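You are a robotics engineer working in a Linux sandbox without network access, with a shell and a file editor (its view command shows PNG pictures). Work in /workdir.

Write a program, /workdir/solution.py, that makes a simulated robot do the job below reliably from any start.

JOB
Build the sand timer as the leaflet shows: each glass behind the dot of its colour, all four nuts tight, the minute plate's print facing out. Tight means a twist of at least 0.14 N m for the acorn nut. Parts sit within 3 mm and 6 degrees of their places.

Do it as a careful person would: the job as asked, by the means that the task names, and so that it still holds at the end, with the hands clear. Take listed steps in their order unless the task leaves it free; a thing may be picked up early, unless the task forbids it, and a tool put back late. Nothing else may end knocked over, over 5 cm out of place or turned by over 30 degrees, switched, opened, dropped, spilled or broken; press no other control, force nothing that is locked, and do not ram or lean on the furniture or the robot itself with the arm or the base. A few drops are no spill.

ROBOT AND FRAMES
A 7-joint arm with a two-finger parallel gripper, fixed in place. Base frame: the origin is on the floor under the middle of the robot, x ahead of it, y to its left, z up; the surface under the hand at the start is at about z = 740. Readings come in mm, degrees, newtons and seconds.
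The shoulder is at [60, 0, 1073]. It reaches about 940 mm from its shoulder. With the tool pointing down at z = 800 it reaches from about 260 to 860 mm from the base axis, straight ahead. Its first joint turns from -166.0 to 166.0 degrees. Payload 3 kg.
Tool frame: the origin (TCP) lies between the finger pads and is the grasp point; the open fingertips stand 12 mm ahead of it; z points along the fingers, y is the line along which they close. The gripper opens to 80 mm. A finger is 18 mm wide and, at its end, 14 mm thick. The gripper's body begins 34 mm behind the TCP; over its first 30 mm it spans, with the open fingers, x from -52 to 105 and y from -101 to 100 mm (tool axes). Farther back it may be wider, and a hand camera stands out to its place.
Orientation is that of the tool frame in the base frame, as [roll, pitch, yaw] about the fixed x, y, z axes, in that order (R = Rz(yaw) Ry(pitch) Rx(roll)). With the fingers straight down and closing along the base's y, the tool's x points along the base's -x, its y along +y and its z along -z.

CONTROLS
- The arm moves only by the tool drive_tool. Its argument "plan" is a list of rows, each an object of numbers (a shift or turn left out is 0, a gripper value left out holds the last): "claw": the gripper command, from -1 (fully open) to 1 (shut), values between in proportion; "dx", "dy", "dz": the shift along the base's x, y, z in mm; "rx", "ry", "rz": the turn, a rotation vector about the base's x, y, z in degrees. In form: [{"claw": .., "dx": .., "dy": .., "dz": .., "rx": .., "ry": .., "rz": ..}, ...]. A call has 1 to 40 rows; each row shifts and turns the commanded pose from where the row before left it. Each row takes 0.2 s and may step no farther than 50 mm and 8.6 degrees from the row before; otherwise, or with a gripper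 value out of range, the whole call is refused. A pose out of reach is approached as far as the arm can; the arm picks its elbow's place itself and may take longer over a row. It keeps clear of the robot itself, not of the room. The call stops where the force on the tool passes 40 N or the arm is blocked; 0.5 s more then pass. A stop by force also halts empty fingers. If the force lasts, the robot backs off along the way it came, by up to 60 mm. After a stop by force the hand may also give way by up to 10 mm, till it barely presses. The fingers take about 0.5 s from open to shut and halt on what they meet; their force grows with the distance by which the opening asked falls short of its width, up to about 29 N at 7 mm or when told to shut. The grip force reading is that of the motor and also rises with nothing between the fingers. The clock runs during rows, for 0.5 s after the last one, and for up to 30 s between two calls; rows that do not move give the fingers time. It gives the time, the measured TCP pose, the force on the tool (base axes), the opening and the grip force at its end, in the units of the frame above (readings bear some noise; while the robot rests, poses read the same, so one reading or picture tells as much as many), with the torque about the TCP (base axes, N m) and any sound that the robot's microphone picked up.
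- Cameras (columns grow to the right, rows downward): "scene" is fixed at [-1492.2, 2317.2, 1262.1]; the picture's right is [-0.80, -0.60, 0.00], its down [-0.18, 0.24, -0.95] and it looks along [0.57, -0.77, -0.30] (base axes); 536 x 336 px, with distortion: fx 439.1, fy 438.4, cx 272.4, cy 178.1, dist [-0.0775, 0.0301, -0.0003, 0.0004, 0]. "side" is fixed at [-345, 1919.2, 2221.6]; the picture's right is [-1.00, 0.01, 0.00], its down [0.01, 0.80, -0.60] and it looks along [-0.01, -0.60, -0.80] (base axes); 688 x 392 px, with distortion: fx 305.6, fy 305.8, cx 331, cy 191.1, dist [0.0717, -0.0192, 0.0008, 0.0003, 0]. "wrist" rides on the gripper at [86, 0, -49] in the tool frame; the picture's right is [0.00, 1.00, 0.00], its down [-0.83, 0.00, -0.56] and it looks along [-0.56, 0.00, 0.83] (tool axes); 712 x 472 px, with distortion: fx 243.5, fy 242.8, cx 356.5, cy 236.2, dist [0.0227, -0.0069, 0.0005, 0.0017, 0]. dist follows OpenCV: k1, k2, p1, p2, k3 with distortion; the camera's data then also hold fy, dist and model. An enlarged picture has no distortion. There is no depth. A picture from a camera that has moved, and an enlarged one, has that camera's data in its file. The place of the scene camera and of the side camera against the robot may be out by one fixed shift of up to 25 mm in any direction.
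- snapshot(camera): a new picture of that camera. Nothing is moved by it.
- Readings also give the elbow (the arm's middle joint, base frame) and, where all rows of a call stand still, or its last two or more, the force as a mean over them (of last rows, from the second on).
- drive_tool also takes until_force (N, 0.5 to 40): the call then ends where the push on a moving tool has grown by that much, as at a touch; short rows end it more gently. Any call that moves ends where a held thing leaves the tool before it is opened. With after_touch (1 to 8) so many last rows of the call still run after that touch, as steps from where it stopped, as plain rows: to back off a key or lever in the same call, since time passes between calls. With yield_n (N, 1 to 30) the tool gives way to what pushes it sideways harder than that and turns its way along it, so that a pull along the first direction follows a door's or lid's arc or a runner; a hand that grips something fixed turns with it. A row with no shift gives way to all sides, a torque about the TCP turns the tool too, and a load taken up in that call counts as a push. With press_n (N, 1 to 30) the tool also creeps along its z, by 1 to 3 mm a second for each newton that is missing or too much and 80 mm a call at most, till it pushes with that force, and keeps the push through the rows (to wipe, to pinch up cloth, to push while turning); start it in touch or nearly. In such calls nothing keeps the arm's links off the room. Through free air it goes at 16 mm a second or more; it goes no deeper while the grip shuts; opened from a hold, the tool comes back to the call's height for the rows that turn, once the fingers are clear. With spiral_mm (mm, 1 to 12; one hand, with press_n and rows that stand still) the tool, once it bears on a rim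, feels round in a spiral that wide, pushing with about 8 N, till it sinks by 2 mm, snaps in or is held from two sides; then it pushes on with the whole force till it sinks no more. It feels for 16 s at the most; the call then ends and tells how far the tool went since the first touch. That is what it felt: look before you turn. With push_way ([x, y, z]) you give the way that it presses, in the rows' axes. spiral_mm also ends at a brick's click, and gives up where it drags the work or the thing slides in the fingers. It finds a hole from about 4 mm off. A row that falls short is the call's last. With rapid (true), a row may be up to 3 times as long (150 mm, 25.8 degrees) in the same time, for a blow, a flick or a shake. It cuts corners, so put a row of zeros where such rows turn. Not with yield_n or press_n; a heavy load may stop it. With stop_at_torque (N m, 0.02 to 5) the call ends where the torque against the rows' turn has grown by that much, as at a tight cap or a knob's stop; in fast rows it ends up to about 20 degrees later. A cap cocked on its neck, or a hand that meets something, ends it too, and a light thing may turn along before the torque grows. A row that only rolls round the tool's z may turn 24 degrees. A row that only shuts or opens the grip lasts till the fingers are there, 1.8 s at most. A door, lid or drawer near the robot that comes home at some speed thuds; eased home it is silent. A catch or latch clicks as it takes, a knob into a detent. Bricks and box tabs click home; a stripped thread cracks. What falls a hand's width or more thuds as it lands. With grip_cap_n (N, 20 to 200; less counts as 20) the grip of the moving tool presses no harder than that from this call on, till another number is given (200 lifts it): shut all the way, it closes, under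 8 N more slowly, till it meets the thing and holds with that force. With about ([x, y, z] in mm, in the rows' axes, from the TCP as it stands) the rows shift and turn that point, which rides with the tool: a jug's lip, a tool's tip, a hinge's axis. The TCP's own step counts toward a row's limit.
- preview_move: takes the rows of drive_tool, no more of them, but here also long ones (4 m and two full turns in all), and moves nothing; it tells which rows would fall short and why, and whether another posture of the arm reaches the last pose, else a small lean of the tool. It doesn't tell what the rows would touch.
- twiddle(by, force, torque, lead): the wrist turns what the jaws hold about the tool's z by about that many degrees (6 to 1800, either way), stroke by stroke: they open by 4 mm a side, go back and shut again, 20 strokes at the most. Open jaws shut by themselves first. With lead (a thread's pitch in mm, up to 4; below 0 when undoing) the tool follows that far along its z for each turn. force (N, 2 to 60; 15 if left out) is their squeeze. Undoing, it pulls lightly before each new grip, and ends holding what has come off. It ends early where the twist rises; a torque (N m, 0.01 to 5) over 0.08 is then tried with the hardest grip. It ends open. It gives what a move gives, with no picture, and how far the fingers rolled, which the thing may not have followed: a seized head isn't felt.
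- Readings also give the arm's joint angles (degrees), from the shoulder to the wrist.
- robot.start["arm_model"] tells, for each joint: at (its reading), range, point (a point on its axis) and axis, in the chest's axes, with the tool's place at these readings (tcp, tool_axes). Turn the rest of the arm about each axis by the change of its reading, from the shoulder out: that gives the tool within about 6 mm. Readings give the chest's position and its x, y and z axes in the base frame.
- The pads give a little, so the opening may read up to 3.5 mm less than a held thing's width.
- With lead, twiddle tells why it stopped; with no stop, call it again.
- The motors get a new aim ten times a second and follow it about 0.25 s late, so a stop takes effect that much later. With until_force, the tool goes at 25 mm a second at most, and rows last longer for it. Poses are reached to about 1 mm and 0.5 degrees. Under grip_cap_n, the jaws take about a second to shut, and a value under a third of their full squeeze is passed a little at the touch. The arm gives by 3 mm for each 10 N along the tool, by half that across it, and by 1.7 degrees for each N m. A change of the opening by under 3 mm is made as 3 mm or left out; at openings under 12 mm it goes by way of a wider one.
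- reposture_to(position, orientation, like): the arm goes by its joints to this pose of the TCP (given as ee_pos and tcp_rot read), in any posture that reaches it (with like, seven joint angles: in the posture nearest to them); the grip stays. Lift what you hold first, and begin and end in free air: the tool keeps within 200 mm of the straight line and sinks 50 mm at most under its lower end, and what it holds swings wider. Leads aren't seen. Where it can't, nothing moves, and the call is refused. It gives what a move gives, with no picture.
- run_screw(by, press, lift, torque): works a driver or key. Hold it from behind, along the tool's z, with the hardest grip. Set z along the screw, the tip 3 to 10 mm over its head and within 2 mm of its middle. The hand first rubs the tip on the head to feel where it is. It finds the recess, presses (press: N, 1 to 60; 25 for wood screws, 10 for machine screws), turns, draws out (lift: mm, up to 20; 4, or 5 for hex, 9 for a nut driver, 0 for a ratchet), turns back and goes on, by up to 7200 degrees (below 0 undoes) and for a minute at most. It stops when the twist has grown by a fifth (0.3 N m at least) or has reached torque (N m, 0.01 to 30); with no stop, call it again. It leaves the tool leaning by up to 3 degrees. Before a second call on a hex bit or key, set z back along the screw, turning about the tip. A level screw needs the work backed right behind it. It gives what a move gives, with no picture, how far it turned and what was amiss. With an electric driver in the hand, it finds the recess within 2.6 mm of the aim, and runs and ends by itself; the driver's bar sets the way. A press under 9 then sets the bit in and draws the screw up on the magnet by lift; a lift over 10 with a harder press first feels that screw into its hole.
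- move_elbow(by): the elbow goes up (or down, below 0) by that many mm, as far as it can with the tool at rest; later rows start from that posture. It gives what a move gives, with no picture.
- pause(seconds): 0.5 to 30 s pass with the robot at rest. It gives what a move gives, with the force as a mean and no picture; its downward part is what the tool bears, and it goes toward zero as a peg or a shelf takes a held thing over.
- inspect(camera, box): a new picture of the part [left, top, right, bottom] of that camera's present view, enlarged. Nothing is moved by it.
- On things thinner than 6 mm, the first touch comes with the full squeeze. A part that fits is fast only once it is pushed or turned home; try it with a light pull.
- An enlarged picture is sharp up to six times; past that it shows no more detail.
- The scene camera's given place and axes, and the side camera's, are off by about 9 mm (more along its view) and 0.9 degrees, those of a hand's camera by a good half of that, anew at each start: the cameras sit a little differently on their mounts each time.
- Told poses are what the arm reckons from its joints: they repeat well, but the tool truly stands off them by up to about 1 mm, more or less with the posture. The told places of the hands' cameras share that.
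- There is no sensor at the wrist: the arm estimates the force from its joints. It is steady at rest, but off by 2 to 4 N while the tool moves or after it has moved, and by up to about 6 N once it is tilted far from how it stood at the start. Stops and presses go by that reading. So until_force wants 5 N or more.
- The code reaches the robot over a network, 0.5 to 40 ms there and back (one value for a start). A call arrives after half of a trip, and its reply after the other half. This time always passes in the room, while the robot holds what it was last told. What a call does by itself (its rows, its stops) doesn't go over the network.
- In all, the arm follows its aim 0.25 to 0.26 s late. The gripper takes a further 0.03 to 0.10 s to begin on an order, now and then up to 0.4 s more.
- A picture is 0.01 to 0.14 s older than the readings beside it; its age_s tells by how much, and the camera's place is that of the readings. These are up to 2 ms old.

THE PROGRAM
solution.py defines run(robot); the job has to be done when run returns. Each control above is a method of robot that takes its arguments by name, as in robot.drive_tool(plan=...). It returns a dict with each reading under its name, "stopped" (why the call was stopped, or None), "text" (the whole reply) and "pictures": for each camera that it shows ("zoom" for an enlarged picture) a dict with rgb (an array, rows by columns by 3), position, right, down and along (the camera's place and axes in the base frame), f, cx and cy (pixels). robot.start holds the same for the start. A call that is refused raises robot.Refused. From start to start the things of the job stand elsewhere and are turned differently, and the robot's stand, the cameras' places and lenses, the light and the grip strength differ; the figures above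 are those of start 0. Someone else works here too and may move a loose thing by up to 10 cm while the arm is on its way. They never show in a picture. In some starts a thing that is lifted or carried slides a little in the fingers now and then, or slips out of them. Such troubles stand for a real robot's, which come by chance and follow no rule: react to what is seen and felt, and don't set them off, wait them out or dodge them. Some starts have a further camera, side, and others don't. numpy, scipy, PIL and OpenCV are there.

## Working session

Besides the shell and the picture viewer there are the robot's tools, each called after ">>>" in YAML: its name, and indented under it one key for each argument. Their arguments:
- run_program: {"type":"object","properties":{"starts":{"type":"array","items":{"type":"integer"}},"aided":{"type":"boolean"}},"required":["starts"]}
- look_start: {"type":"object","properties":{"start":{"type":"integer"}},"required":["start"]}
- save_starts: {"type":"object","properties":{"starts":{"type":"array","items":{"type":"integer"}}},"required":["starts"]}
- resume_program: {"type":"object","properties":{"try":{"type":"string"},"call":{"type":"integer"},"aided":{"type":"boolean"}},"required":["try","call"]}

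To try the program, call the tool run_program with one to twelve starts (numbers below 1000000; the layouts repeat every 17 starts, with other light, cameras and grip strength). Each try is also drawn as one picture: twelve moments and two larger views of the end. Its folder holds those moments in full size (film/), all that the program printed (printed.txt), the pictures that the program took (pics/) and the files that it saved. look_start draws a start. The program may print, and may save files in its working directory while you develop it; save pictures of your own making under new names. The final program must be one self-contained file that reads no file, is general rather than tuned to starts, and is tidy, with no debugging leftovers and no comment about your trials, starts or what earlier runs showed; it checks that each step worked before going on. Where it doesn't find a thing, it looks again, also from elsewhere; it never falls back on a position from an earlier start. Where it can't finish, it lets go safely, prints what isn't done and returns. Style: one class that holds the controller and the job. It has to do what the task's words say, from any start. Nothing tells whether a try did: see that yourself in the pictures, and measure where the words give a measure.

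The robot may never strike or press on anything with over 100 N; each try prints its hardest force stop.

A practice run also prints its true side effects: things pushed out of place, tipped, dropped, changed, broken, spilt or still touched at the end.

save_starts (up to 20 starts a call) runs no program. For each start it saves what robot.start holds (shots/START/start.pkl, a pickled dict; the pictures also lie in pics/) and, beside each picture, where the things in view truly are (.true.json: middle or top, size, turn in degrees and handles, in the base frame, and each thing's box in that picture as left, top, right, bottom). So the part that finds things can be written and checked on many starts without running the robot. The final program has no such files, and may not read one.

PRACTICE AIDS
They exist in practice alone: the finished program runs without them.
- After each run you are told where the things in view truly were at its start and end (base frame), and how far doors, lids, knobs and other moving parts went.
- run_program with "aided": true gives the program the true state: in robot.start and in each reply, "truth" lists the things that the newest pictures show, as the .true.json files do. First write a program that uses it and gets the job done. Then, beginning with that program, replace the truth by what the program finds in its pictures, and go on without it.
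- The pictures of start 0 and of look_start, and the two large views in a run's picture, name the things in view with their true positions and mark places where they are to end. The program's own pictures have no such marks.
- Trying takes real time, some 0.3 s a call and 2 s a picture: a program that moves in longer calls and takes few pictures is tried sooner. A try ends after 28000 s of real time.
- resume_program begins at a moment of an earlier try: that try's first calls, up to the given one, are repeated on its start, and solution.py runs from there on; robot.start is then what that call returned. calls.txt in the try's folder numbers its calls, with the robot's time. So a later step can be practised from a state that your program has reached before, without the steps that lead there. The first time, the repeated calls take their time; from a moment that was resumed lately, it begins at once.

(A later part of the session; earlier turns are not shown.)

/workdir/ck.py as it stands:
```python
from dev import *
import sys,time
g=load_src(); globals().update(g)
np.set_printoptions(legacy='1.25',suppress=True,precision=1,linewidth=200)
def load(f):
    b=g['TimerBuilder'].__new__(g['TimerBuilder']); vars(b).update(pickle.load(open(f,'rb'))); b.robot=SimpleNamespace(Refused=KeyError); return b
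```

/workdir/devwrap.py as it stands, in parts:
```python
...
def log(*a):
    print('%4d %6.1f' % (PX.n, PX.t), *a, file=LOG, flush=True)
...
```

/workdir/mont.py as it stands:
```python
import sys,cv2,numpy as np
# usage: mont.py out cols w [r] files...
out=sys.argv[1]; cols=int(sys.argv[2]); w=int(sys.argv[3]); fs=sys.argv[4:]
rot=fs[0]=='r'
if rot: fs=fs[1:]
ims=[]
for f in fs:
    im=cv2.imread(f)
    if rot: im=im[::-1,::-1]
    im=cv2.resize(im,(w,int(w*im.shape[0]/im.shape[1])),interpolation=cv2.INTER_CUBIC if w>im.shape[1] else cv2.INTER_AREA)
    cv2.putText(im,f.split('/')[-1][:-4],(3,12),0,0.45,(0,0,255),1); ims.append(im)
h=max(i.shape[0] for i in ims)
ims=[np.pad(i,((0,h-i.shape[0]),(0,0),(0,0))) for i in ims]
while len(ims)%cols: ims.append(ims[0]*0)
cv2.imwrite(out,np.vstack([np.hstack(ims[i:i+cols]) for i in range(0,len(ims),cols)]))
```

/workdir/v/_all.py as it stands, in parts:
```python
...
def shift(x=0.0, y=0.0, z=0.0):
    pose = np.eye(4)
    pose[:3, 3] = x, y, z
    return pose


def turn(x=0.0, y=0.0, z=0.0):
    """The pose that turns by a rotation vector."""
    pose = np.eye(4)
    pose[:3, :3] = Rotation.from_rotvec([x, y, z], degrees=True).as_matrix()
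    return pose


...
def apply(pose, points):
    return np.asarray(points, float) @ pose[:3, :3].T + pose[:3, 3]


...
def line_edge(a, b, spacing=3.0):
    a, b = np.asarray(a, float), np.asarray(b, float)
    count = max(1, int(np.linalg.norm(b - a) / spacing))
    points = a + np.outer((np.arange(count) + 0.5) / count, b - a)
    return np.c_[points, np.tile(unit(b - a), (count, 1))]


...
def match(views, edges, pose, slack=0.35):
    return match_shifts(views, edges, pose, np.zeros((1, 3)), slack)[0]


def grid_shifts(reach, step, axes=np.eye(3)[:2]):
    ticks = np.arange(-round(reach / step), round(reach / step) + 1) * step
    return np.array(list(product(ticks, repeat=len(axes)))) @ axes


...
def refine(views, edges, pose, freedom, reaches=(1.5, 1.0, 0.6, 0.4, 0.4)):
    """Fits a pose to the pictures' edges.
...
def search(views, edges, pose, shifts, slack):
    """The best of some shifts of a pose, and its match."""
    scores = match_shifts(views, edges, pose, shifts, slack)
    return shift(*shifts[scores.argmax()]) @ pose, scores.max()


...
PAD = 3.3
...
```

View /workdir/v/m.png

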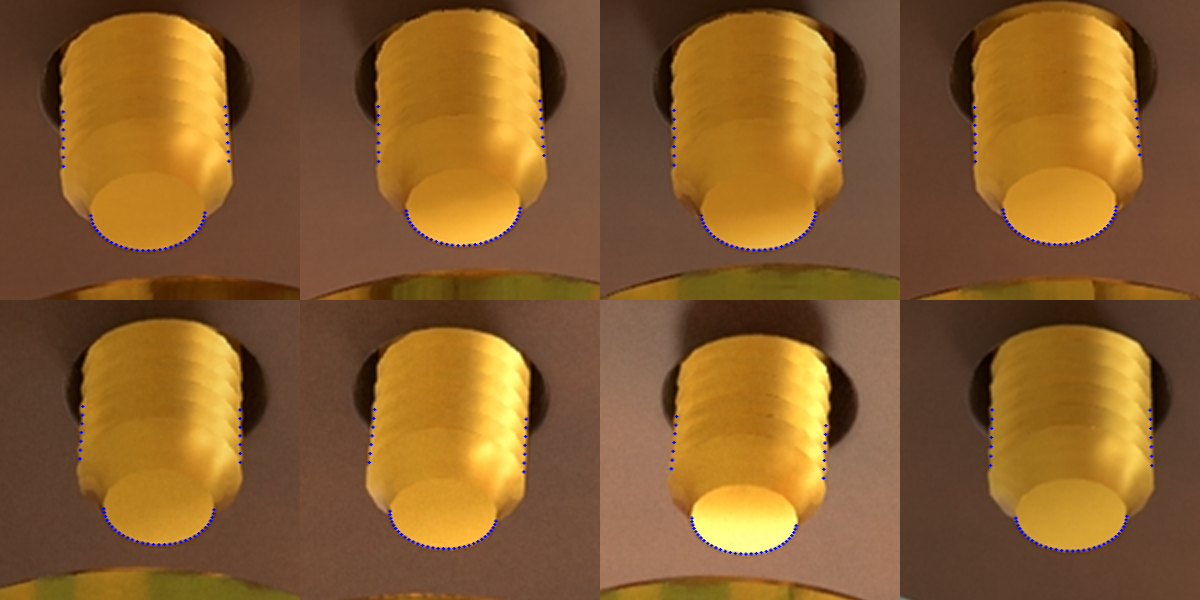

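>>> run_program:
  starts: [120,122,127,128]
  aided: true

```text
start 120: the program ran to its end; ended at 253 s after 204 calls; force stops 0; side effects: none; picture: runs/019_start120/film.png
truly, at the start (base frame, mm): timer base middle [646.0, 38.0, 808.0], turned -99.0 degrees; cork seat middle [446.0, 65.0, 750.0], turned -165.0 degrees; blue sand glass middle [687.0, 285.0, 793.0], turned 75.0 degrees; steel cap middle [534.0, 192.0, 753.0], turned -13.0 degrees; cork seat middle [458.0, 445.0, 750.0], turned 51.0 degrees; yellow sand glass middle [668.0, 217.0, 793.0], turned 75.0 degrees; steel cap middle [698.0, 462.0, 753.0], turned -86.0 degrees; cork seat middle [501.0, 258.0, 750.0], turned -62.0 degrees; red sand glass middle [705.0, 352.0, 793.0], turned 75.0 degrees; steel cap middle [826.0, 343.0, 753.0], turned -173.0 degrees; spindle middle [747.0, -237.0, 796.0], turned 87.0 degrees; spindle middle [744.0, -297.0, 796.0], turned 87.0 degrees; spindle middle [740.0, -356.0, 796.0], turned 87.0 degrees; spindle middle [737.0, -416.0, 796.0], turned 87.0 degrees; timer top middle [650.0, -353.0, 764.0], turned 90.0 degrees; minute plate middle [763.0, 71.0, 761.0], turned -86.0 degrees
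truly, at the end (base frame, mm): timer base middle [646.0, 38.0, 808.0], turned -99.0 degrees; cork seat middle [446.0, 65.0, 750.0], turned -165.0 degrees; blue sand glass middle [687.0, 285.0, 793.0], turned 75.0 degrees; steel cap middle [534.0, 192.0, 753.0], turned -13.0 degrees; cork seat middle [458.0, 445.0, 750.0], turned 51.0 degrees; yellow sand glass middle [668.0, 217.0, 793.0], turned 75.0 degrees; steel cap middle [698.0, 462.0, 753.0], turned -86.0 degrees; cork seat middle [501.0, 258.0, 750.0], turned -62.0 degrees; red sand glass middle [705.0, 352.0, 793.0], turned 75.0 degrees; steel cap middle [826.0, 343.0, 753.0], turned -173.0 degrees; spindle middle [747.0, -237.0, 796.0], turned 87.0 degrees; spindle middle [744.0, -297.0, 796.0], turned 87.0 degrees; spindle middle [740.0, -356.0, 796.0], turned 87.0 degrees; spindle middle [737.0, -416.0, 796.0], turned 87.0 degrees; timer top middle [650.0, -353.0, 764.0], turned 90.0 degrees; minute plate middle [610.0, 94.0, 777.0], turned -99.0 degrees
Trouble: the plate does not go in
Trouble: there is no room to push the plate home
Trouble: there is no room to push the plate home
done 18/19 sim 252 real 442 cpu 55

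start 122: the program ran to its end; ended at 119 s after 100 calls; force stops 0; side effects: none; picture: runs/019_start122/film.png
truly, at the start (base frame, mm): timer base middle [519.0, 35.0, 808.0], turned -15.0 degrees; cork seat middle [634.0, 388.0, 750.0], turned 111.0 degrees; blue sand glass middle [752.0, 327.0, 793.0], turned 88.0 degrees; steel cap middle [567.0, 282.0, 753.0], turned 61.0 degrees; cork seat middle [442.0, 184.0, 750.0], turned 61.0 degrees; yellow sand glass middle [750.0, 257.0, 793.0], turned 88.0 degrees; steel cap middle [507.0, 405.0, 753.0], turned 117.0 degrees; cork seat middle [512.0, 264.0, 750.0], turned 122.0 degrees; red sand glass middle [754.0, 397.0, 793.0], turned 88.0 degrees; steel cap middle [628.0, 195.0, 753.0], turned -142.0 degrees; spindle middle [791.0, -101.0, 796.0], turned 90.0 degrees; spindle middle [791.0, -161.0, 796.0], turned 90.0 degrees; spindle middle [790.0, -221.0, 796.0], turned 90.0 degrees; spindle middle [790.0, -281.0, 796.0], turned 90.0 degrees; timer top middle [713.0, -190.0, 764.0], turned -90.0 degrees; minute plate middle [759.0, 82.0, 761.0], turned -102.0 degrees
truly, at the end (base frame, mm): timer base middle [519.0, 35.0, 808.0], turned -15.0 degrees; cork seat middle [634.0, 388.0, 750.0], turned 111.0 degrees; blue sand glass middle [752.0, 327.0, 793.0], turned 88.0 degrees; steel cap middle [567.0, 282.0, 753.0], turned 61.0 degrees; cork seat middle [442.0, 184.0, 750.0], turned 61.0 degrees; yellow sand glass middle [750.0, 257.0, 793.0], turned 88.0 degrees; steel cap middle [507.0, 405.0, 753.0], turned 117.0 degrees; cork seat middle [512.0, 264.0, 750.0], turned 122.0 degrees; red sand glass middle [754.0, 397.0, 793.0], turned 88.0 degrees; steel cap middle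 [628.0, 195.0, 753.0], turned -142.0 degrees; spindle middle [791.0, -101.0, 796.0], turned 90.0 degrees; spindle middle [791.0, -161.0, 796.0], turned 90.0 degrees; spindle middle [790.0, -221.0, 796.0], turned 90.0 degrees; spindle middle [790.0, -281.0, 796.0], turned 90.0 degrees; timer top middle [713.0, -190.0, 764.0], turned -90.0 degrees; minute plate middle [554.0, -21.0, 776.0], turned -15.0 degrees
Trouble: there is no room to push the plate home
Trouble: there is no room to push the plate home
Trouble: there is no room to push the plate home
done 18/19 sim 119 real 200 cpu 35

start 127: the program ran to its end; ended at 114 s after 100 calls; force stops 0; side effects: none; picture: runs/019_start127/film.png
truly, at the start (base frame, mm): timer base middle [605.0, 2.0, 808.0], turned -81.0 degrees; cork seat middle [613.0, 169.0, 750.0], turned 146.0 degrees; blue sand glass middle [783.0, 325.0, 793.0], turned 89.0 degrees; steel cap middle [496.0, 342.0, 753.0], turned -21.0 degrees; cork seat middle [759.0, 51.0, 750.0], turned -26.0 degrees; yellow sand glass middle [783.0, 255.0, 793.0], turned 89.0 degrees; steel cap middle [399.0, 317.0, 753.0], turned 25.0 degrees; cork seat middle [452.0, -68.0, 750.0], turned 112.0 degrees; red sand glass middle [600.0, 486.0, 787.0], turned -178.0 degrees; steel cap middle [710.0, 162.0, 753.0], turned -126.0 degrees; spindle middle [719.0, -221.0, 796.0], turned 108.0 degrees; spindle middle [737.0, -278.0, 796.0], turned 108.0 degrees; spindle middle [756.0, -335.0, 796.0], turned 108.0 degrees; spindle middle [775.0, -392.0, 796.0], turned 108.0 degrees; timer top middle [702.0, -418.0, 760.0], turned -72.0 degrees; minute plate middle [747.0, -60.0, 761.0], turned -86.0 degrees
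truly, at the end (base frame, mm): timer base middle [605.0, 2.0, 808.0], turned -81.0 degrees; cork seat middle [613.0, 169.0, 750.0], turned 146.0 degrees; blue sand glass middle [783.0, 325.0, 793.0], turned 89.0 degrees; steel cap middle [496.0, 342.0, 753.0], turned -21.0 degrees; cork seat middle [759.0, 51.0, 750.0], turned -26.0 degrees; yellow sand glass middle [783.0, 255.0, 793.0], turned 89.0 degrees; steel cap middle [399.0, 317.0, 753.0], turned 25.0 degrees; cork seat middle [452.0, -68.0, 750.0], turned 112.0 degrees; red sand glass middle [600.0, 486.0, 787.0], turned -178.0 degrees; steel cap middle [710.0, 162.0, 753.0], turned -126.0 degrees; spindle middle [719.0, -221.0, 796.0], turned 108.0 degrees; spindle middle [737.0, -278.0, 796.0], turned 108.0 degrees; timer top middle [702.0, -418.0, 760.0], turned -72.0 degrees; minute plate middle [569.0, -53.0, 776.0], turned -81.0 degrees; acorn nut middle [504.0, -208.0, 754.0], turned 85.0 degrees; acorn nut middle [538.0, -278.0, 754.0], turned 59.0 degrees
Trouble: there is no room to push the plate home
Trouble: there is no room to push the plate home
Trouble: there is no room to push the plate home
done 18/19 sim 113 real 180 cpu 29

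start 128: the program ran to its end; ended at 154 s after 119 calls; force stops 0; side effects: none; picture: runs/019_start128/film.png
truly, at the start (base frame, mm): timer base middle [656.0, -17.0, 808.0], turned -95.0 degrees; cork seat middle [603.0, 155.0, 750.0], turned -39.0 degrees; blue sand glass middle [731.0, 256.0, 793.0], turned 125.0 degrees; steel cap middle [440.0, 118.0, 753.0], turned 158.0 degrees; cork seat middle [519.0, 230.0, 750.0], turned -120.0 degrees; yellow sand glass middle [771.0, 198.0, 793.0], turned 125.0 degrees; steel cap middle [504.0, 129.0, 753.0], turned 45.0 degrees; cork seat middle [523.0, -19.0, 750.0], turned -31.0 degrees; red sand glass middle [691.0, 313.0, 793.0], turned 125.0 degrees; steel cap middle [479.0, 282.0, 753.0], turned -9.0 degrees; spindle middle [751.0, -224.0, 796.0], turned 95.0 degrees; spindle middle [756.0, -284.0, 796.0], turned 95.0 degrees; spindle middle [761.0, -344.0, 796.0], turned 95.0 degrees; spindle middle [766.0, -403.0, 796.0], turned 95.0 degrees; timer top middle [681.0, -320.0, 764.0], turned -85.0 degrees; minute plate middle [764.0, -69.0, 761.0], turned -97.0 degrees
truly, at the end (base frame, mm): timer base middle [656.0, -17.0, 808.0], turned -95.0 degrees; cork seat middle [603.0, 155.0, 750.0], turned -39.0 degrees; blue sand glass middle [731.0, 256.0, 793.0], turned 125.0 degrees; steel cap middle [440.0, 118.0, 753.0], turned 158.0 degrees; cork seat middle [519.0, 230.0, 750.0], turned -120.0 degrees; yellow sand glass middle [771.0, 198.0, 793.0], turned 125.0 degrees; steel cap middle [504.0, 129.0, 753.0], turned 45.0 degrees; cork seat middle [523.0, -19.0, 750.0], turned -31.0 degrees; red sand glass middle [691.0, 313.0, 793.0], turned 125.0 degrees; steel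 cap middle [479.0, 282.0, 753.0], turned -9.0 degrees; spindle middle [355.0, 285.0, 788.0], turned 125.0 degrees; spindle middle [761.0, -344.0, 796.0], turned 95.0 degrees; spindle middle [766.0, -403.0, 796.0], turned 95.0 degrees; timer top middle [681.0, -320.0, 764.0], turned -85.0 degrees; minute plate middle [607.0, -62.0, 776.0], turned -95.0 degrees; acorn nut middle [512.0, -128.0, 754.0], turned 111.0 degrees
Trouble: there is no room to push the plate home
Trouble: there is no room to push the plate home
Trouble: there is no room to push the plate home
done 18/19 sim 154 real 304 cpu 92
```

```bash
cd /workdir; python summ.py runs/019_start* | cut -c1-600; grep -A40 "TAKE plate" runs/019_start120/log.txt | cut -c1-200 | head -60; python mont.py v/m.png 4 450 $(ls runs/019_start122/o*.jpg | tail -10) runs/019_start12[078]/o*slot.jpg
```

```text
== runs/019_start120
 g0.0
62 STOCK True base [658.7  35.6 739.9] -98.6 corr [ 2.7 -3.4 -2.4 -0.1 -0.   0. ] leaflet True
62 plate t34.8 5  m-20 s.98 s.90 g2.2 |IN b.98 h.00(0.4,-0.1,0.2,-0.0) b.97 h.00(-0.1,-0.1,-0.0,0.0) b.96 h.97(-0.0,-0.1,0.0,0.0) b.89 h.97(-0.0,-0.1,0.0,-0.0) b.96 h.97(0.0,0.4,-0.0,0.0) b.89 h.97(-0.0,-0.2,0.0,-0.0) b.87 h.97(-0.0,0.2,-0.0,-0.0)
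124 TROUBLE the plate does not go in |DOWN h.92(-0.0,-0.3,0.0,-0.0) g0.0 b.98
171 STOCK True base [658.4  35.5 739.6] -98.6 corr [ 2.7 -3.4 -2.4 -0.1 -0.   0. ] leaflet True
171 plate t34.8 5  m-19 s.97 s.88 g2.2 |IN b.97 h.00(0.8,-0.5,0.4,-0.0) b.96 h.94(-0.0,0.2,-0.0,-0.0) F-4.6
195 PUSH b.95 check plate 0.99 (-1, 51) TRUE-est [ 7.8 49.9  7.4] yaw -99.
199 TROUBLE there is no room to push the plate home
200 PUSH b.95 check plate 0.98 (-1, 51) TRUE-est [ 8.1 50.   7.4] yaw -99.
204 TROUBLE there is no room to push the plate home
== runs/019_start122
 g0.0
62 STOCK True base [521.3  47.6 739.9] -15.1 corr [ -1.    1.3 -12.7  -0.2  -0.   -0.2] leaflet True
62 plate t35 0. m-11 s.00 s.99 g2.1 |IN b.98 h.00(-0.3,0.4,-0.2,0.0) b.97 h.00(-0.1,-0.4,-0.1,0.0) F-3.9
86 PUSH b.93 check plate 0.96 (1, 48) TRUE-est [ 47.6 -13.5   5.8] yaw -1
90 TROUBLE there is no room to push the plate home
91 PUSH b.94 check plate 0.97 (1, 48) TRUE-est [ 47.6 -13.6   5.8] yaw -1
95 TROUBLE there is no room to push the plate home
96 PUSH b.94 check plate 0.98 (1, 48) TRUE-est [ 47.6 -13.6   5.8] yaw -1
100 TROUBLE there is no room to push the plate home
== runs/019_start127
 g0.0
62 STOCK True base [618.    3.8 740.1] -80.7 corr [ 2.8 -3.4  1.3  0.2 -0.3  0.1] leaflet True
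62 plate t25 0. m-15 s.99 s.98 g2.1 |IN b.96 h.96(0.0,0.8,0.0,-0.0) b.96 h.00(0.0,-0.3,-0.0,0.0) F-3.7
86 PUSH b.91 check plate 0.98 (1, 48) TRUE-est [  7.8 -48.1   6.2] yaw -8
90 TROUBLE there is no room to push the plate home
91 PUSH b.91 check plate 0.99 (1, 48) TRUE-est [  7.9 -47.8   6.1] yaw -8
95 TROUBLE there is no room to push the plate home
96 PUSH b.91 check plate 0.99 (1, 48) TRUE-est [  7.9 -47.7   5.9] yaw -8
100 TROUBLE there is no room to push the plate home
== runs/019_start128
 g0.0
62 STOCK True base [667.6 -18.  739.9] -94.7 corr [-3.  -2.9 -6.2 -0.3  0.7 -0.3] leaflet True
62 spindle t0 0. m-0 s.91 s.90 g16.8 |DOWN h.82(0.2,0.2,8.0,-0.0) F-4.3
81 plate t35 0. m-13 s.99 s.99 g2.2 |IN b.98 h.00(0.2,-0.7,0.1,-0.0) b.95 h.00(-0.1,0.0,-0.0,-0.0) F-4.1
105 PUSH b.94 check plate 0.98 (1, 51) TRUE-est [ -3.2 -48.3   6.6] yaw -9
109 TROUBLE there is no room to push the plate home
110 PUSH b.95 check plate 0.98 (1, 51) TRUE-est [ -3.2 -48.4   6.6] yaw -9
114 TROUBLE there is no room to push the plate home
115 PUSH b.94 check plate 0.98 (1, 51) TRUE-est [ -3.2 -48.3   6.6] yaw -9
119 TROUBLE there is no room to push the plate home
  62   48.9 TAKE plate ivory [763.7  70.6 760.9] upright tilt [34.8  5. ] merit -20
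  65   74.8   sight plate match 0.98 d [-0.2 -0.2  0.   0.   0.  -0.1] TRUE-est [-0.5  0.6  0.1] yaw -86.0 tilt 0
  67   76.2   sight plate match 0.90 d [ 0.3 -0.6  0.   0.   0.  -0. ] TRUE-est [-0.7  1.1  0.1] yaw -86.0 tilt 0
  69   78.8   feel False short by [-0.6  0.3  0.1] [ 0.   0.1 -0. ] F [-1.8, -1.2, 1.2]
  70   79.7   grip 0 -> 2.2 28.5
  72   83.1 -- cpu 1.3
  72   83.1 INSTALL plate at [-50.8 -57.   20.5] tilt [28.6 -2. ] merit -12
  75   85.4   base score 0.98 d [-0.3 -0.7  0.5 -0.1] TRUE-est [-0.6  1.3 -0.8] yaw -99.0 tilt 0
  76   85.4   held plate match 0.99 -> 1.00 d [ 0.4 -0.1  0.2  0.  -0.  -0. ] free 1.00 [ 0.  -0.  -0.1] TRUE-est [0.5 1.9 0.2] yaw -98.0 tilt 7
  78   87.4   base score 0.97 d [ 0.   0.2 -0.1  0. ] TRUE-est [-0.6  1.  -0.7] yaw -99.0 tilt 0
  79   87.4   held plate match 1.00 -> 1.00 d [-0.1 -0.1 -0.  -0.   0.   0. ] free 1.00 [-0.  -0.  -0.1] TRUE-est [-0.2  1.5  0.3] yaw -98.0 tilt 7
  80   89.1   pre-err [ 0.4 -0.2 -0.1 -0.1  0.  -0.3] F [-1.2, -0.1, 0.0]
  82   95.3   pre-err [ 0.2 -0.7 -1.   0.3 -0.  -0.3] F [-1.7, -1.4, 2.8]
  83   97.2   feel False short by [ 0.2 -0.9 -2. ] [ 0.3 -0.  -0.2] F [-1.5, -1.4, 4.2]
  86   99.5   base score 0.96 d [ 0.1 -0.   0.1  0. ] TRUE-est [-0.7  1.  -0.8] yaw -99.0 tilt 0
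  87   99.5   held plate match 0.92 -> 0.97 d [-0.  -0.1  0.  -0.   0.   0. ] free 0.94 [ 0.  0. -0.] TRUE-est [-0.3  0.9  3.2] yaw -98.0 tilt 4
  88  101.1   pre-err [-0.2  0.3 -0.2 -0.1  0.  -0.2] F [-1.3, 0.3, 1.2]
  90  107.3   pre-err [ 0.6 -0.4 -1.3 -0.1  0.  -0.2] F [-0.5, 0.7, 1.6]
  91  109.2   feel False short by [ 0.5 -0.2 -2.2] [ 0.1  0.  -0.2] F [-1.0, 0.6, 2.7]
  94  111.6   base score 0.89 d [-0.2  0.1  0.  -0. ] TRUE-est [-0.4  0.9 -0.8] yaw -99.0 tilt 0
  95  111.6   held plate match 0.97 -> 0.97 d [-0.  -0.1  0.   0.  -0.  -0. ] free 0.97 [ 0.1 -0.  -0.1] TRUE-est [0.4 1.3 3.3] yaw -98.0 tilt 4
  96  113.1   pre-err [ 0.1 -0.4 -1.  -0.1  0.  -0.3] F [-0.2, -0.8, 1.5]
  98  119.3   pre-err [ 0.7 -0.5 -0.9 -0.1  0.  -0.3] F [-0.2, -1.3, 2.4]
  99  121.3   feel False short by [ 0.6 -0.4 -2. ] [ 0.1  0.  -0.3] F [0.4, 0.2, 4.6]
 102  123.6   base score 0.96 d [-0. -0. -0.  0.] TRUE-est [-0.4  0.9 -0.7] yaw -99.0 tilt 0
 103  123.6   held plate match 0.85 -> 0.97 d [ 0.   0.4 -0.  -0.   0.   0. ] free 0.97 [ 0.1 -0.  -0.1] TRUE-est [0.1 0.8 2.8] yaw -98.0 tilt 4
 104  125.2   pre-err [ 0.6  0.1 -1.  -0.1  0.  -0.2] F [-0.6, -0.4, 0.9]
 106  131.4   pre-err [ 0.4  0.4 -1.4 -0.1  0.  -0.2] F [-0.1, -1.1, 1.7]
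 107  133.3   feel False short by [ 0.8  0.6 -2. ] [ 0.   0.  -0.1] F [-1.0, -0.1, 1.7]
 110  135.6   base score 0.89 d [ 0.1 -0.1  0.1  0. ] TRUE-est [-0.5  1.1 -0.8] yaw -99.0 tilt 0
 111  135.6   held plate match 0.85 -> 0.97 d [-0.  -0.2  0.   0.  -0.  -0. ] free 0.97 [ 0.  -0.  -0.1] TRUE-est [-0.4  0.8  2.5] yaw -98.0 tilt 4
 112  137.2   pre-err [ 0.9 -0.2 -1.7 -0.1  0.  -0.2] F [-0.2, 0.6, 1.2]
 114  143.4   pre-err [ 0.9 -0.1 -1.8 -0.1  0.  -0.2] F [-1.6, -0.2, 1.5]
 115  145.3   feel False short by [ 0.7  0.2 -3.1] [ 0.4 -0.  -0.1] F [-0.6, 0.4, 3.1]
 118  147.6   base score 0.87 d [ 0.   0.3 -0.   0. ] TRUE-est [-0.5  0.7 -0.8] yaw -99.0 tilt 0
 119  147.6   held plate match 0.97 -> 0.97 d [-0.   0.2 -0.   0.  -0.  -0. ] free 0.97 [-0.  0. -0.] TRUE-est [-0.2  0.5  4.6] yaw -99.0 tilt 3
 120  149.2   pre-err [ 0.9  0.4 -2.6 -0.1  0.  -0.3] F [-0.7, -0.1, 0.7]
 122  155.4   pre-err [ 0.8  0.4 -3.  -0.1  0.  -0.3] F [-0.6, -0.1, 0.7]
 123  157.3   feel False short by [ 1.1  0.2 -3.3] [ 0.1  0.  -0.3] F [-0.5, -0.1, 1.0]
 124  158.6 TROUBLE the plate does not go in
 124  158.6 -- cpu 4.3
--
 171  195.2 TAKE plate ivory [768.3  71.3 760.9] upright tilt [34.8  5. ] merit -19
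 174  219.2   sight plate match 0.97 d [ 0.  -0.   0.   0.   0.  -0.1] TRUE-est [-2.3  0.8  0.1] yaw -86.0 tilt 8
 176  220.5   sight plate match 0.88 d [-0.3 -0.1  0.   0.   0.   0.1] TRUE-est [-2.   0.9  0.1] yaw -86.0 tilt 8
 178  223.1   feel False short by [ 0.   0.  -0.4] [ 0.1 -0.1 -0.1] F [-0.9, -0.1, 0.9]
 179  224.0   grip 0 -> 2.2 28.7
 181  227.4 -- cpu 1.4
 181  227.4 INSTALL plate at [-50.8 -57.   20.5] tilt [28.6 -2. ] merit -12
 184  229.7   base score 0.97 d [ 0.4 -0.5  0.5 -0.1] TRUE-est [-0.9  1.2 -0.6] yaw -99.0 tilt 0
 185  229.7   held plate match 0.78 -> 1.00 d [ 0.8 -0.5  0.4  0.  -0.  -0.1] free 1.00 [ 0.2 -0.  -0.1] TRUE-est [ 0.1  1.7 -0. ] yaw -98.0 tilt 6
 187  231.8   base score 0.96 d [-0.3  0.1  0.  -0. ] TRUE-est [-0.6  1.1 -0.6] yaw -99.0 tilt 0
 188  231.8   held plate match 0.94 -> 0.94 d [-0.   0.2 -0.   0.  -0.  -0. ] free 0.93 [-0.  0.  0.] TRUE-est [ 0.8  2.3 -4. ] yaw -98.0 tilt 11
 189  233.3   pre-err [-0.1  0.7  0.3 -0.1 -0.   0.3] F [-1.0, -0.8, 0.0]
 191  239.5   pre-err [ 0.2 -0.3 -1.7  0.3 -0.   0.1] F [-0.8, 0.0, 2.6]
 192  241.6    drive_tool pos [617.1, 152.1, 802.5] F [-0.9, -0.1, 1.9] gap 2.2 stopped in row 7: the force on the tool changed by as much as was aske []
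 192  241.6   feel True short by [-0.2 -0.7 -4.6] [ 0.3 -0.   0.1] F [-0.9, -0.1, 1.9]
 193  242.3   grip 13 -> 13.3 0.0
 194  243.4 -- cpu 1.2
 195  245.3 PUSH
```

View /workdir/v/m.png

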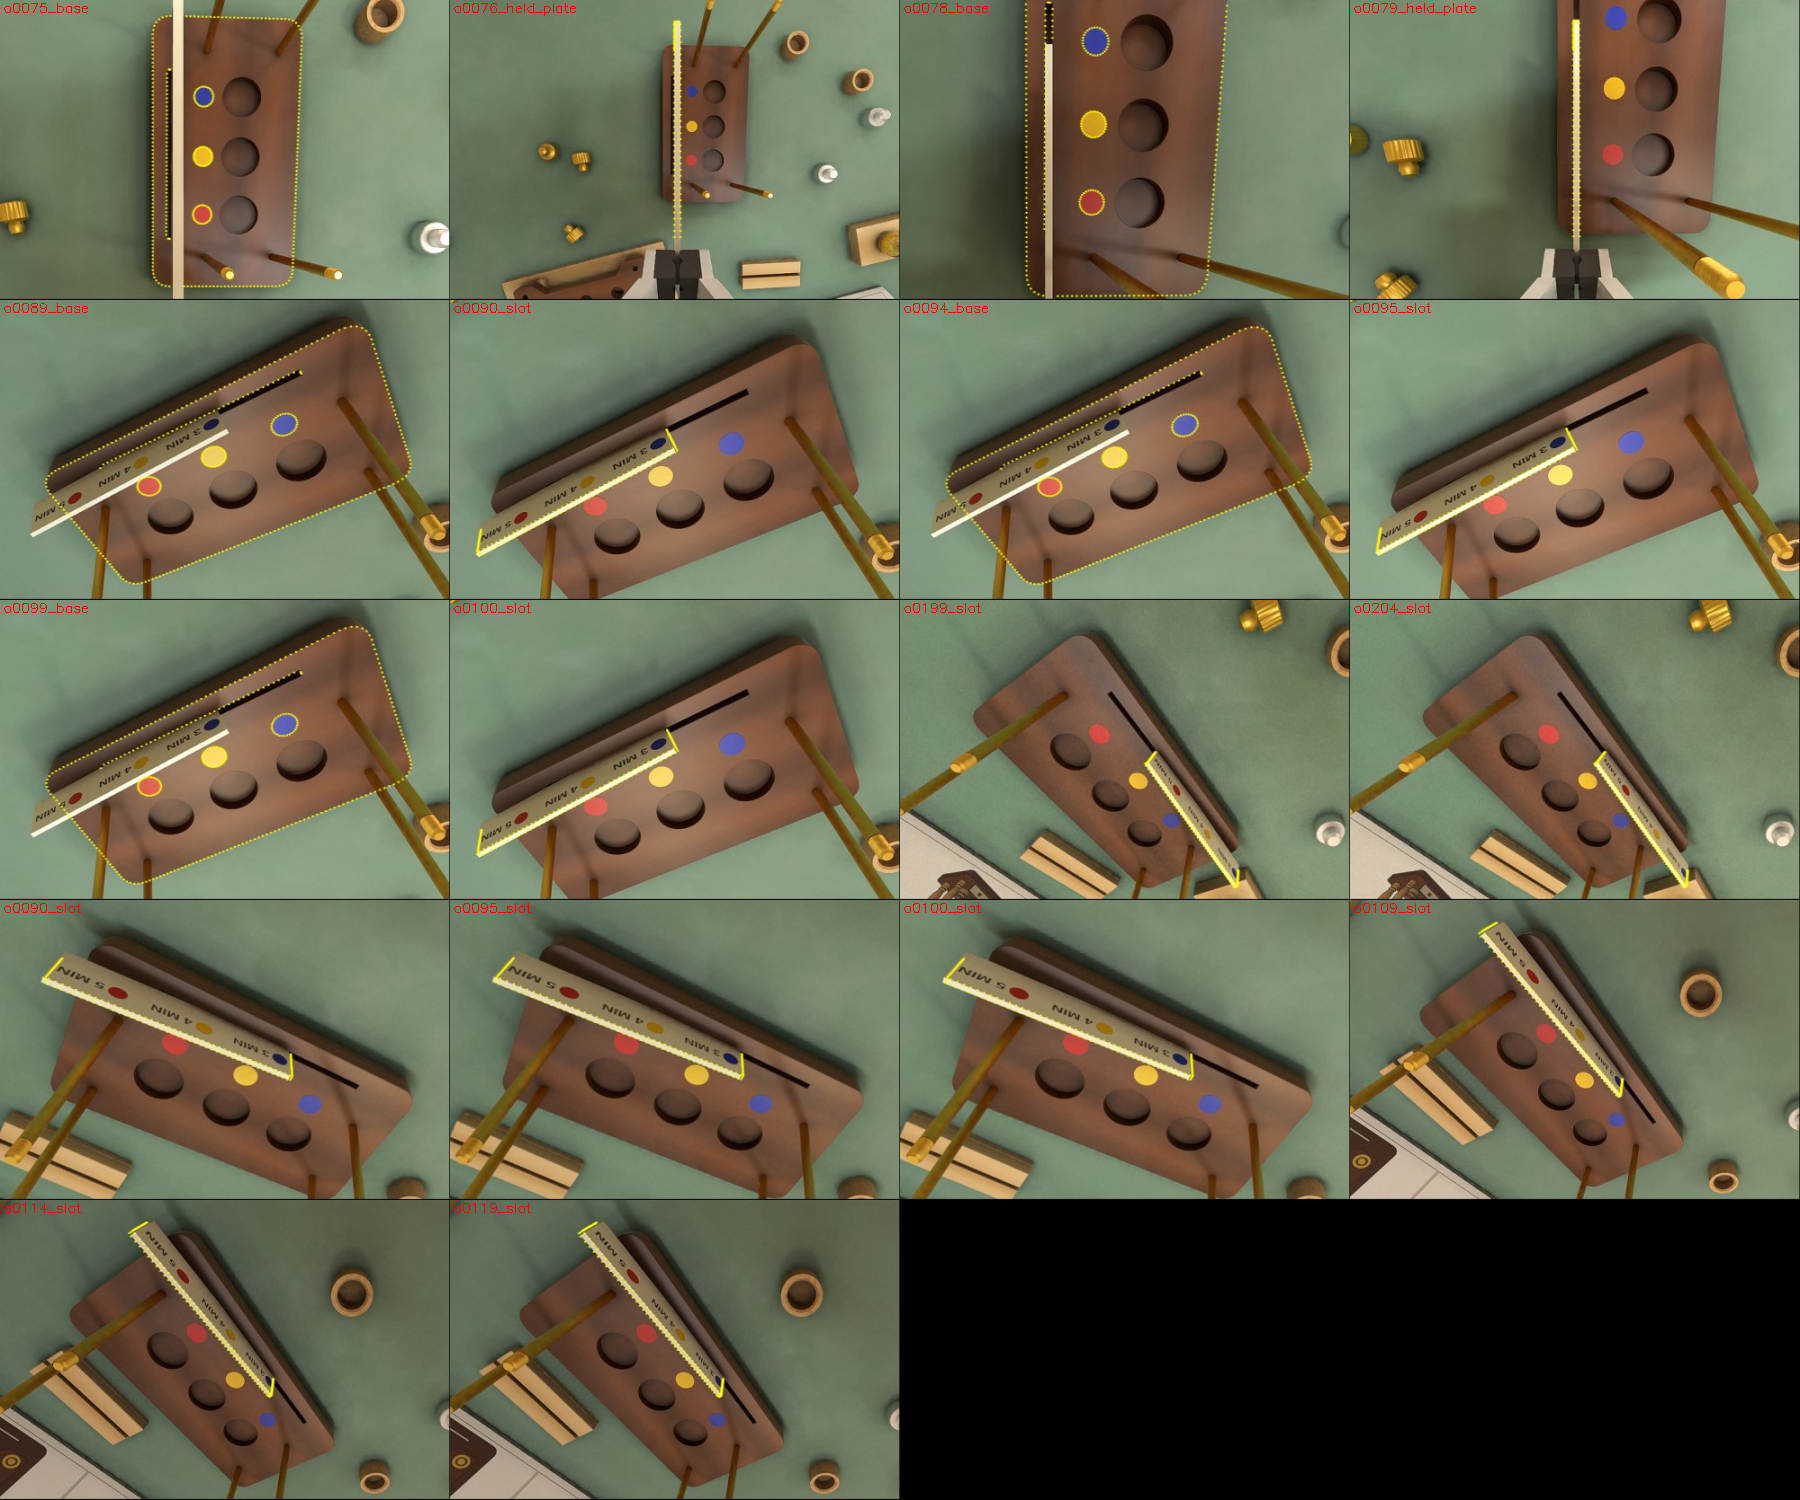

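```bash
cd /workdir && cat > t25.py <<'EOF'
from ck import *
import re
def held_plate_edges(eye):
    rows=[line_edge([-65,y,32],[65,y,32],2) for y in (-1.5,1.5)]+[line_edge([x,-1.2,32],[x,1.2,32],0.08) for x in (-65,65)]
    return np.vstack(rows)
def fit(view,tool,hold):
    edges=held_plate_edges; across,closing,along=tool[:3,:3].T
    swings=[tool@shift(z=PAD)@turn(0,a)@shift(z=-PAD)@hold for a in range(-12,13,1)]
    guesses=[search([view],edges,p,grid_shifts(1,.25,np.array([closing]))+0,.3) for p in swings]
    guesses+=[search([view],edges,shift(z=-d)@tool@hold,grid_shifts(1,.25,np.array([closing]))+0,.3) for d in (2,4,6,8)]
    guesses.sort(key=lambda e:-e[1])
    out=[]
    for p,_ in guesses[:4]:
        pad=apply(tool,[0,0,PAD]); r=p[:3,3]-pad
        fr=[[*across*.3,0,0,0],[*along*3,0,0,0],[*closing,0,0,0],[*np.cross(np.radians(3*closing),r),*(3*closing)],[0,0,0,*(.3*p[:3,2])]]
        q=refine([view],edges,p,fr,(.8,.5,.3,.3,.3)); out.append((match([view],edges,q,.15),q))
    return max(out,key=lambda e:e[0])
for run in sorted(glob.glob('runs/019*'))+['runs/018_start102']:
    for l in open(run+'/log.txt'):
        b=l[12:].strip()
        if b.startswith('held plate'):
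            d=pickle.load(open(run+'/v%04d.pkl'%int(l[:4]),'rb')); p=d['held']; v=d['view']
            sc,q=fit(v,d['tool'],p.hold); e=np.array(re.search(r'TRUE-est \[(.*?)\]',b).group(1).split(),float)
            dm=apply(q,[0,0,16])-apply(d['tool']@p.hold,[0,0,16])
            print(run[-3:],l[:4],'%.2f'%sc,'old',e,'new',e-dm,'pitch %.1f'%np.degrees(np.arcsin(abs(q[2,0]))),'true',b.split()[-1],v.focal/243)
EOF
python t25.py
```

```text
120   76 0.94 old [0.5 1.9 0.2] new [ 1.3  4.6 -6.8] pitch 0.9 true 7 1.249382716049383
120   79 1.00 old [-0.2  1.5  0.3] new [-0.4  0.9 -0.6] pitch 6.7 true 7 1.249382716049383
120   87 0.98 old [-0.3  0.9  3.2] new [ 0.2  2.7 -4.1] pitch 0.0 true 4 1.249382716049383
120   95 0.97 old [0.4 1.3 3.3] new [ 1.   3.1 -3.7] pitch 0.2 true 4 1.249382716049383
120  103 0.98 old [0.1 0.8 2.8] new [ 1.2  2.5 -4.1] pitch 0.3 true 4 1.249382716049383
120  111 0.98 old [-0.4  0.8  2.5] new [ 0.   2.6 -4.3] pitch 0.3 true 4 1.249382716049383
120  119 1.00 old [-0.2  0.5  4.6] new [ 0.3  1.1 -0.5] pitch 2.7 true 3 1.249382716049383
120  126 1.00 old [0.1 0.  4.6] new [ 0.1  0.8 -0.7] pitch 2.5 true 3 1.246090534979424
120  185 0.94 old [ 0.1  1.7 -0. ] new [ 0.3  3.6 -6.3] pitch 0.7 true 6 1.2592592592592593
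120  188 1.00 old [ 0.8  2.3 -4. ] new [ 0.4 -0.2 -1.1] pitch 10.7 true 11 1.2559670781893004
122   76 1.00 old [ 0.8 -1.  -0.3] new [ 0.1 -1.2 -0.9] pitch 6.8 true 7 1.3925925925925926
122   79 1.00 old [ 0.7 -0.7 -0.2] new [ 0.3 -0.2 -0.9] pitch 6.6 true 7 1.3925925925925926
127   76 1.00 old [-0.7 -0.   0. ] new [-1.6 -0.5 -3.8] pitch 4.4 true 6 1.2032921810699588
127   79 1.00 old [-0.9  0.3  0.4] new [-0.5 -0.1 -3.7] pitch 3.9 true 6 1.2041152263374486
128   95 1.00 old [ 0.2 -1.2  0.2] new [ 1.  -0.8 -0.8] pitch 6.2 true 7 1.305761316872428
128   98 1.00 old [ 0.1 -0.8 -0.2] new [ 0.2 -0.1 -1.2] pitch 6.4 true 7 1.309053497942387
102  670 0.86 old [-0.1 -0.8  0.7] new [ 0.7  0.5 -6.4] pitch 6.6 true 13 1.2152263374485597
102  671 0.91 old [-0.1 -0.8  0.7] new [ 1.4  0.5 -7.9] pitch 7.9 true 13 1.2152263374485597
102  672 0.91 old [-0.2 -0.8  0.7] new [ 1.5  0.7 -9.8] pitch 9.7 true 13 1.2152263374485597
102  673 0.92 old [-0.2 -0.8  0.7] new [  1.8   0.8 -10.5] pitch 10.5 true 13 1.2152263374485597
```

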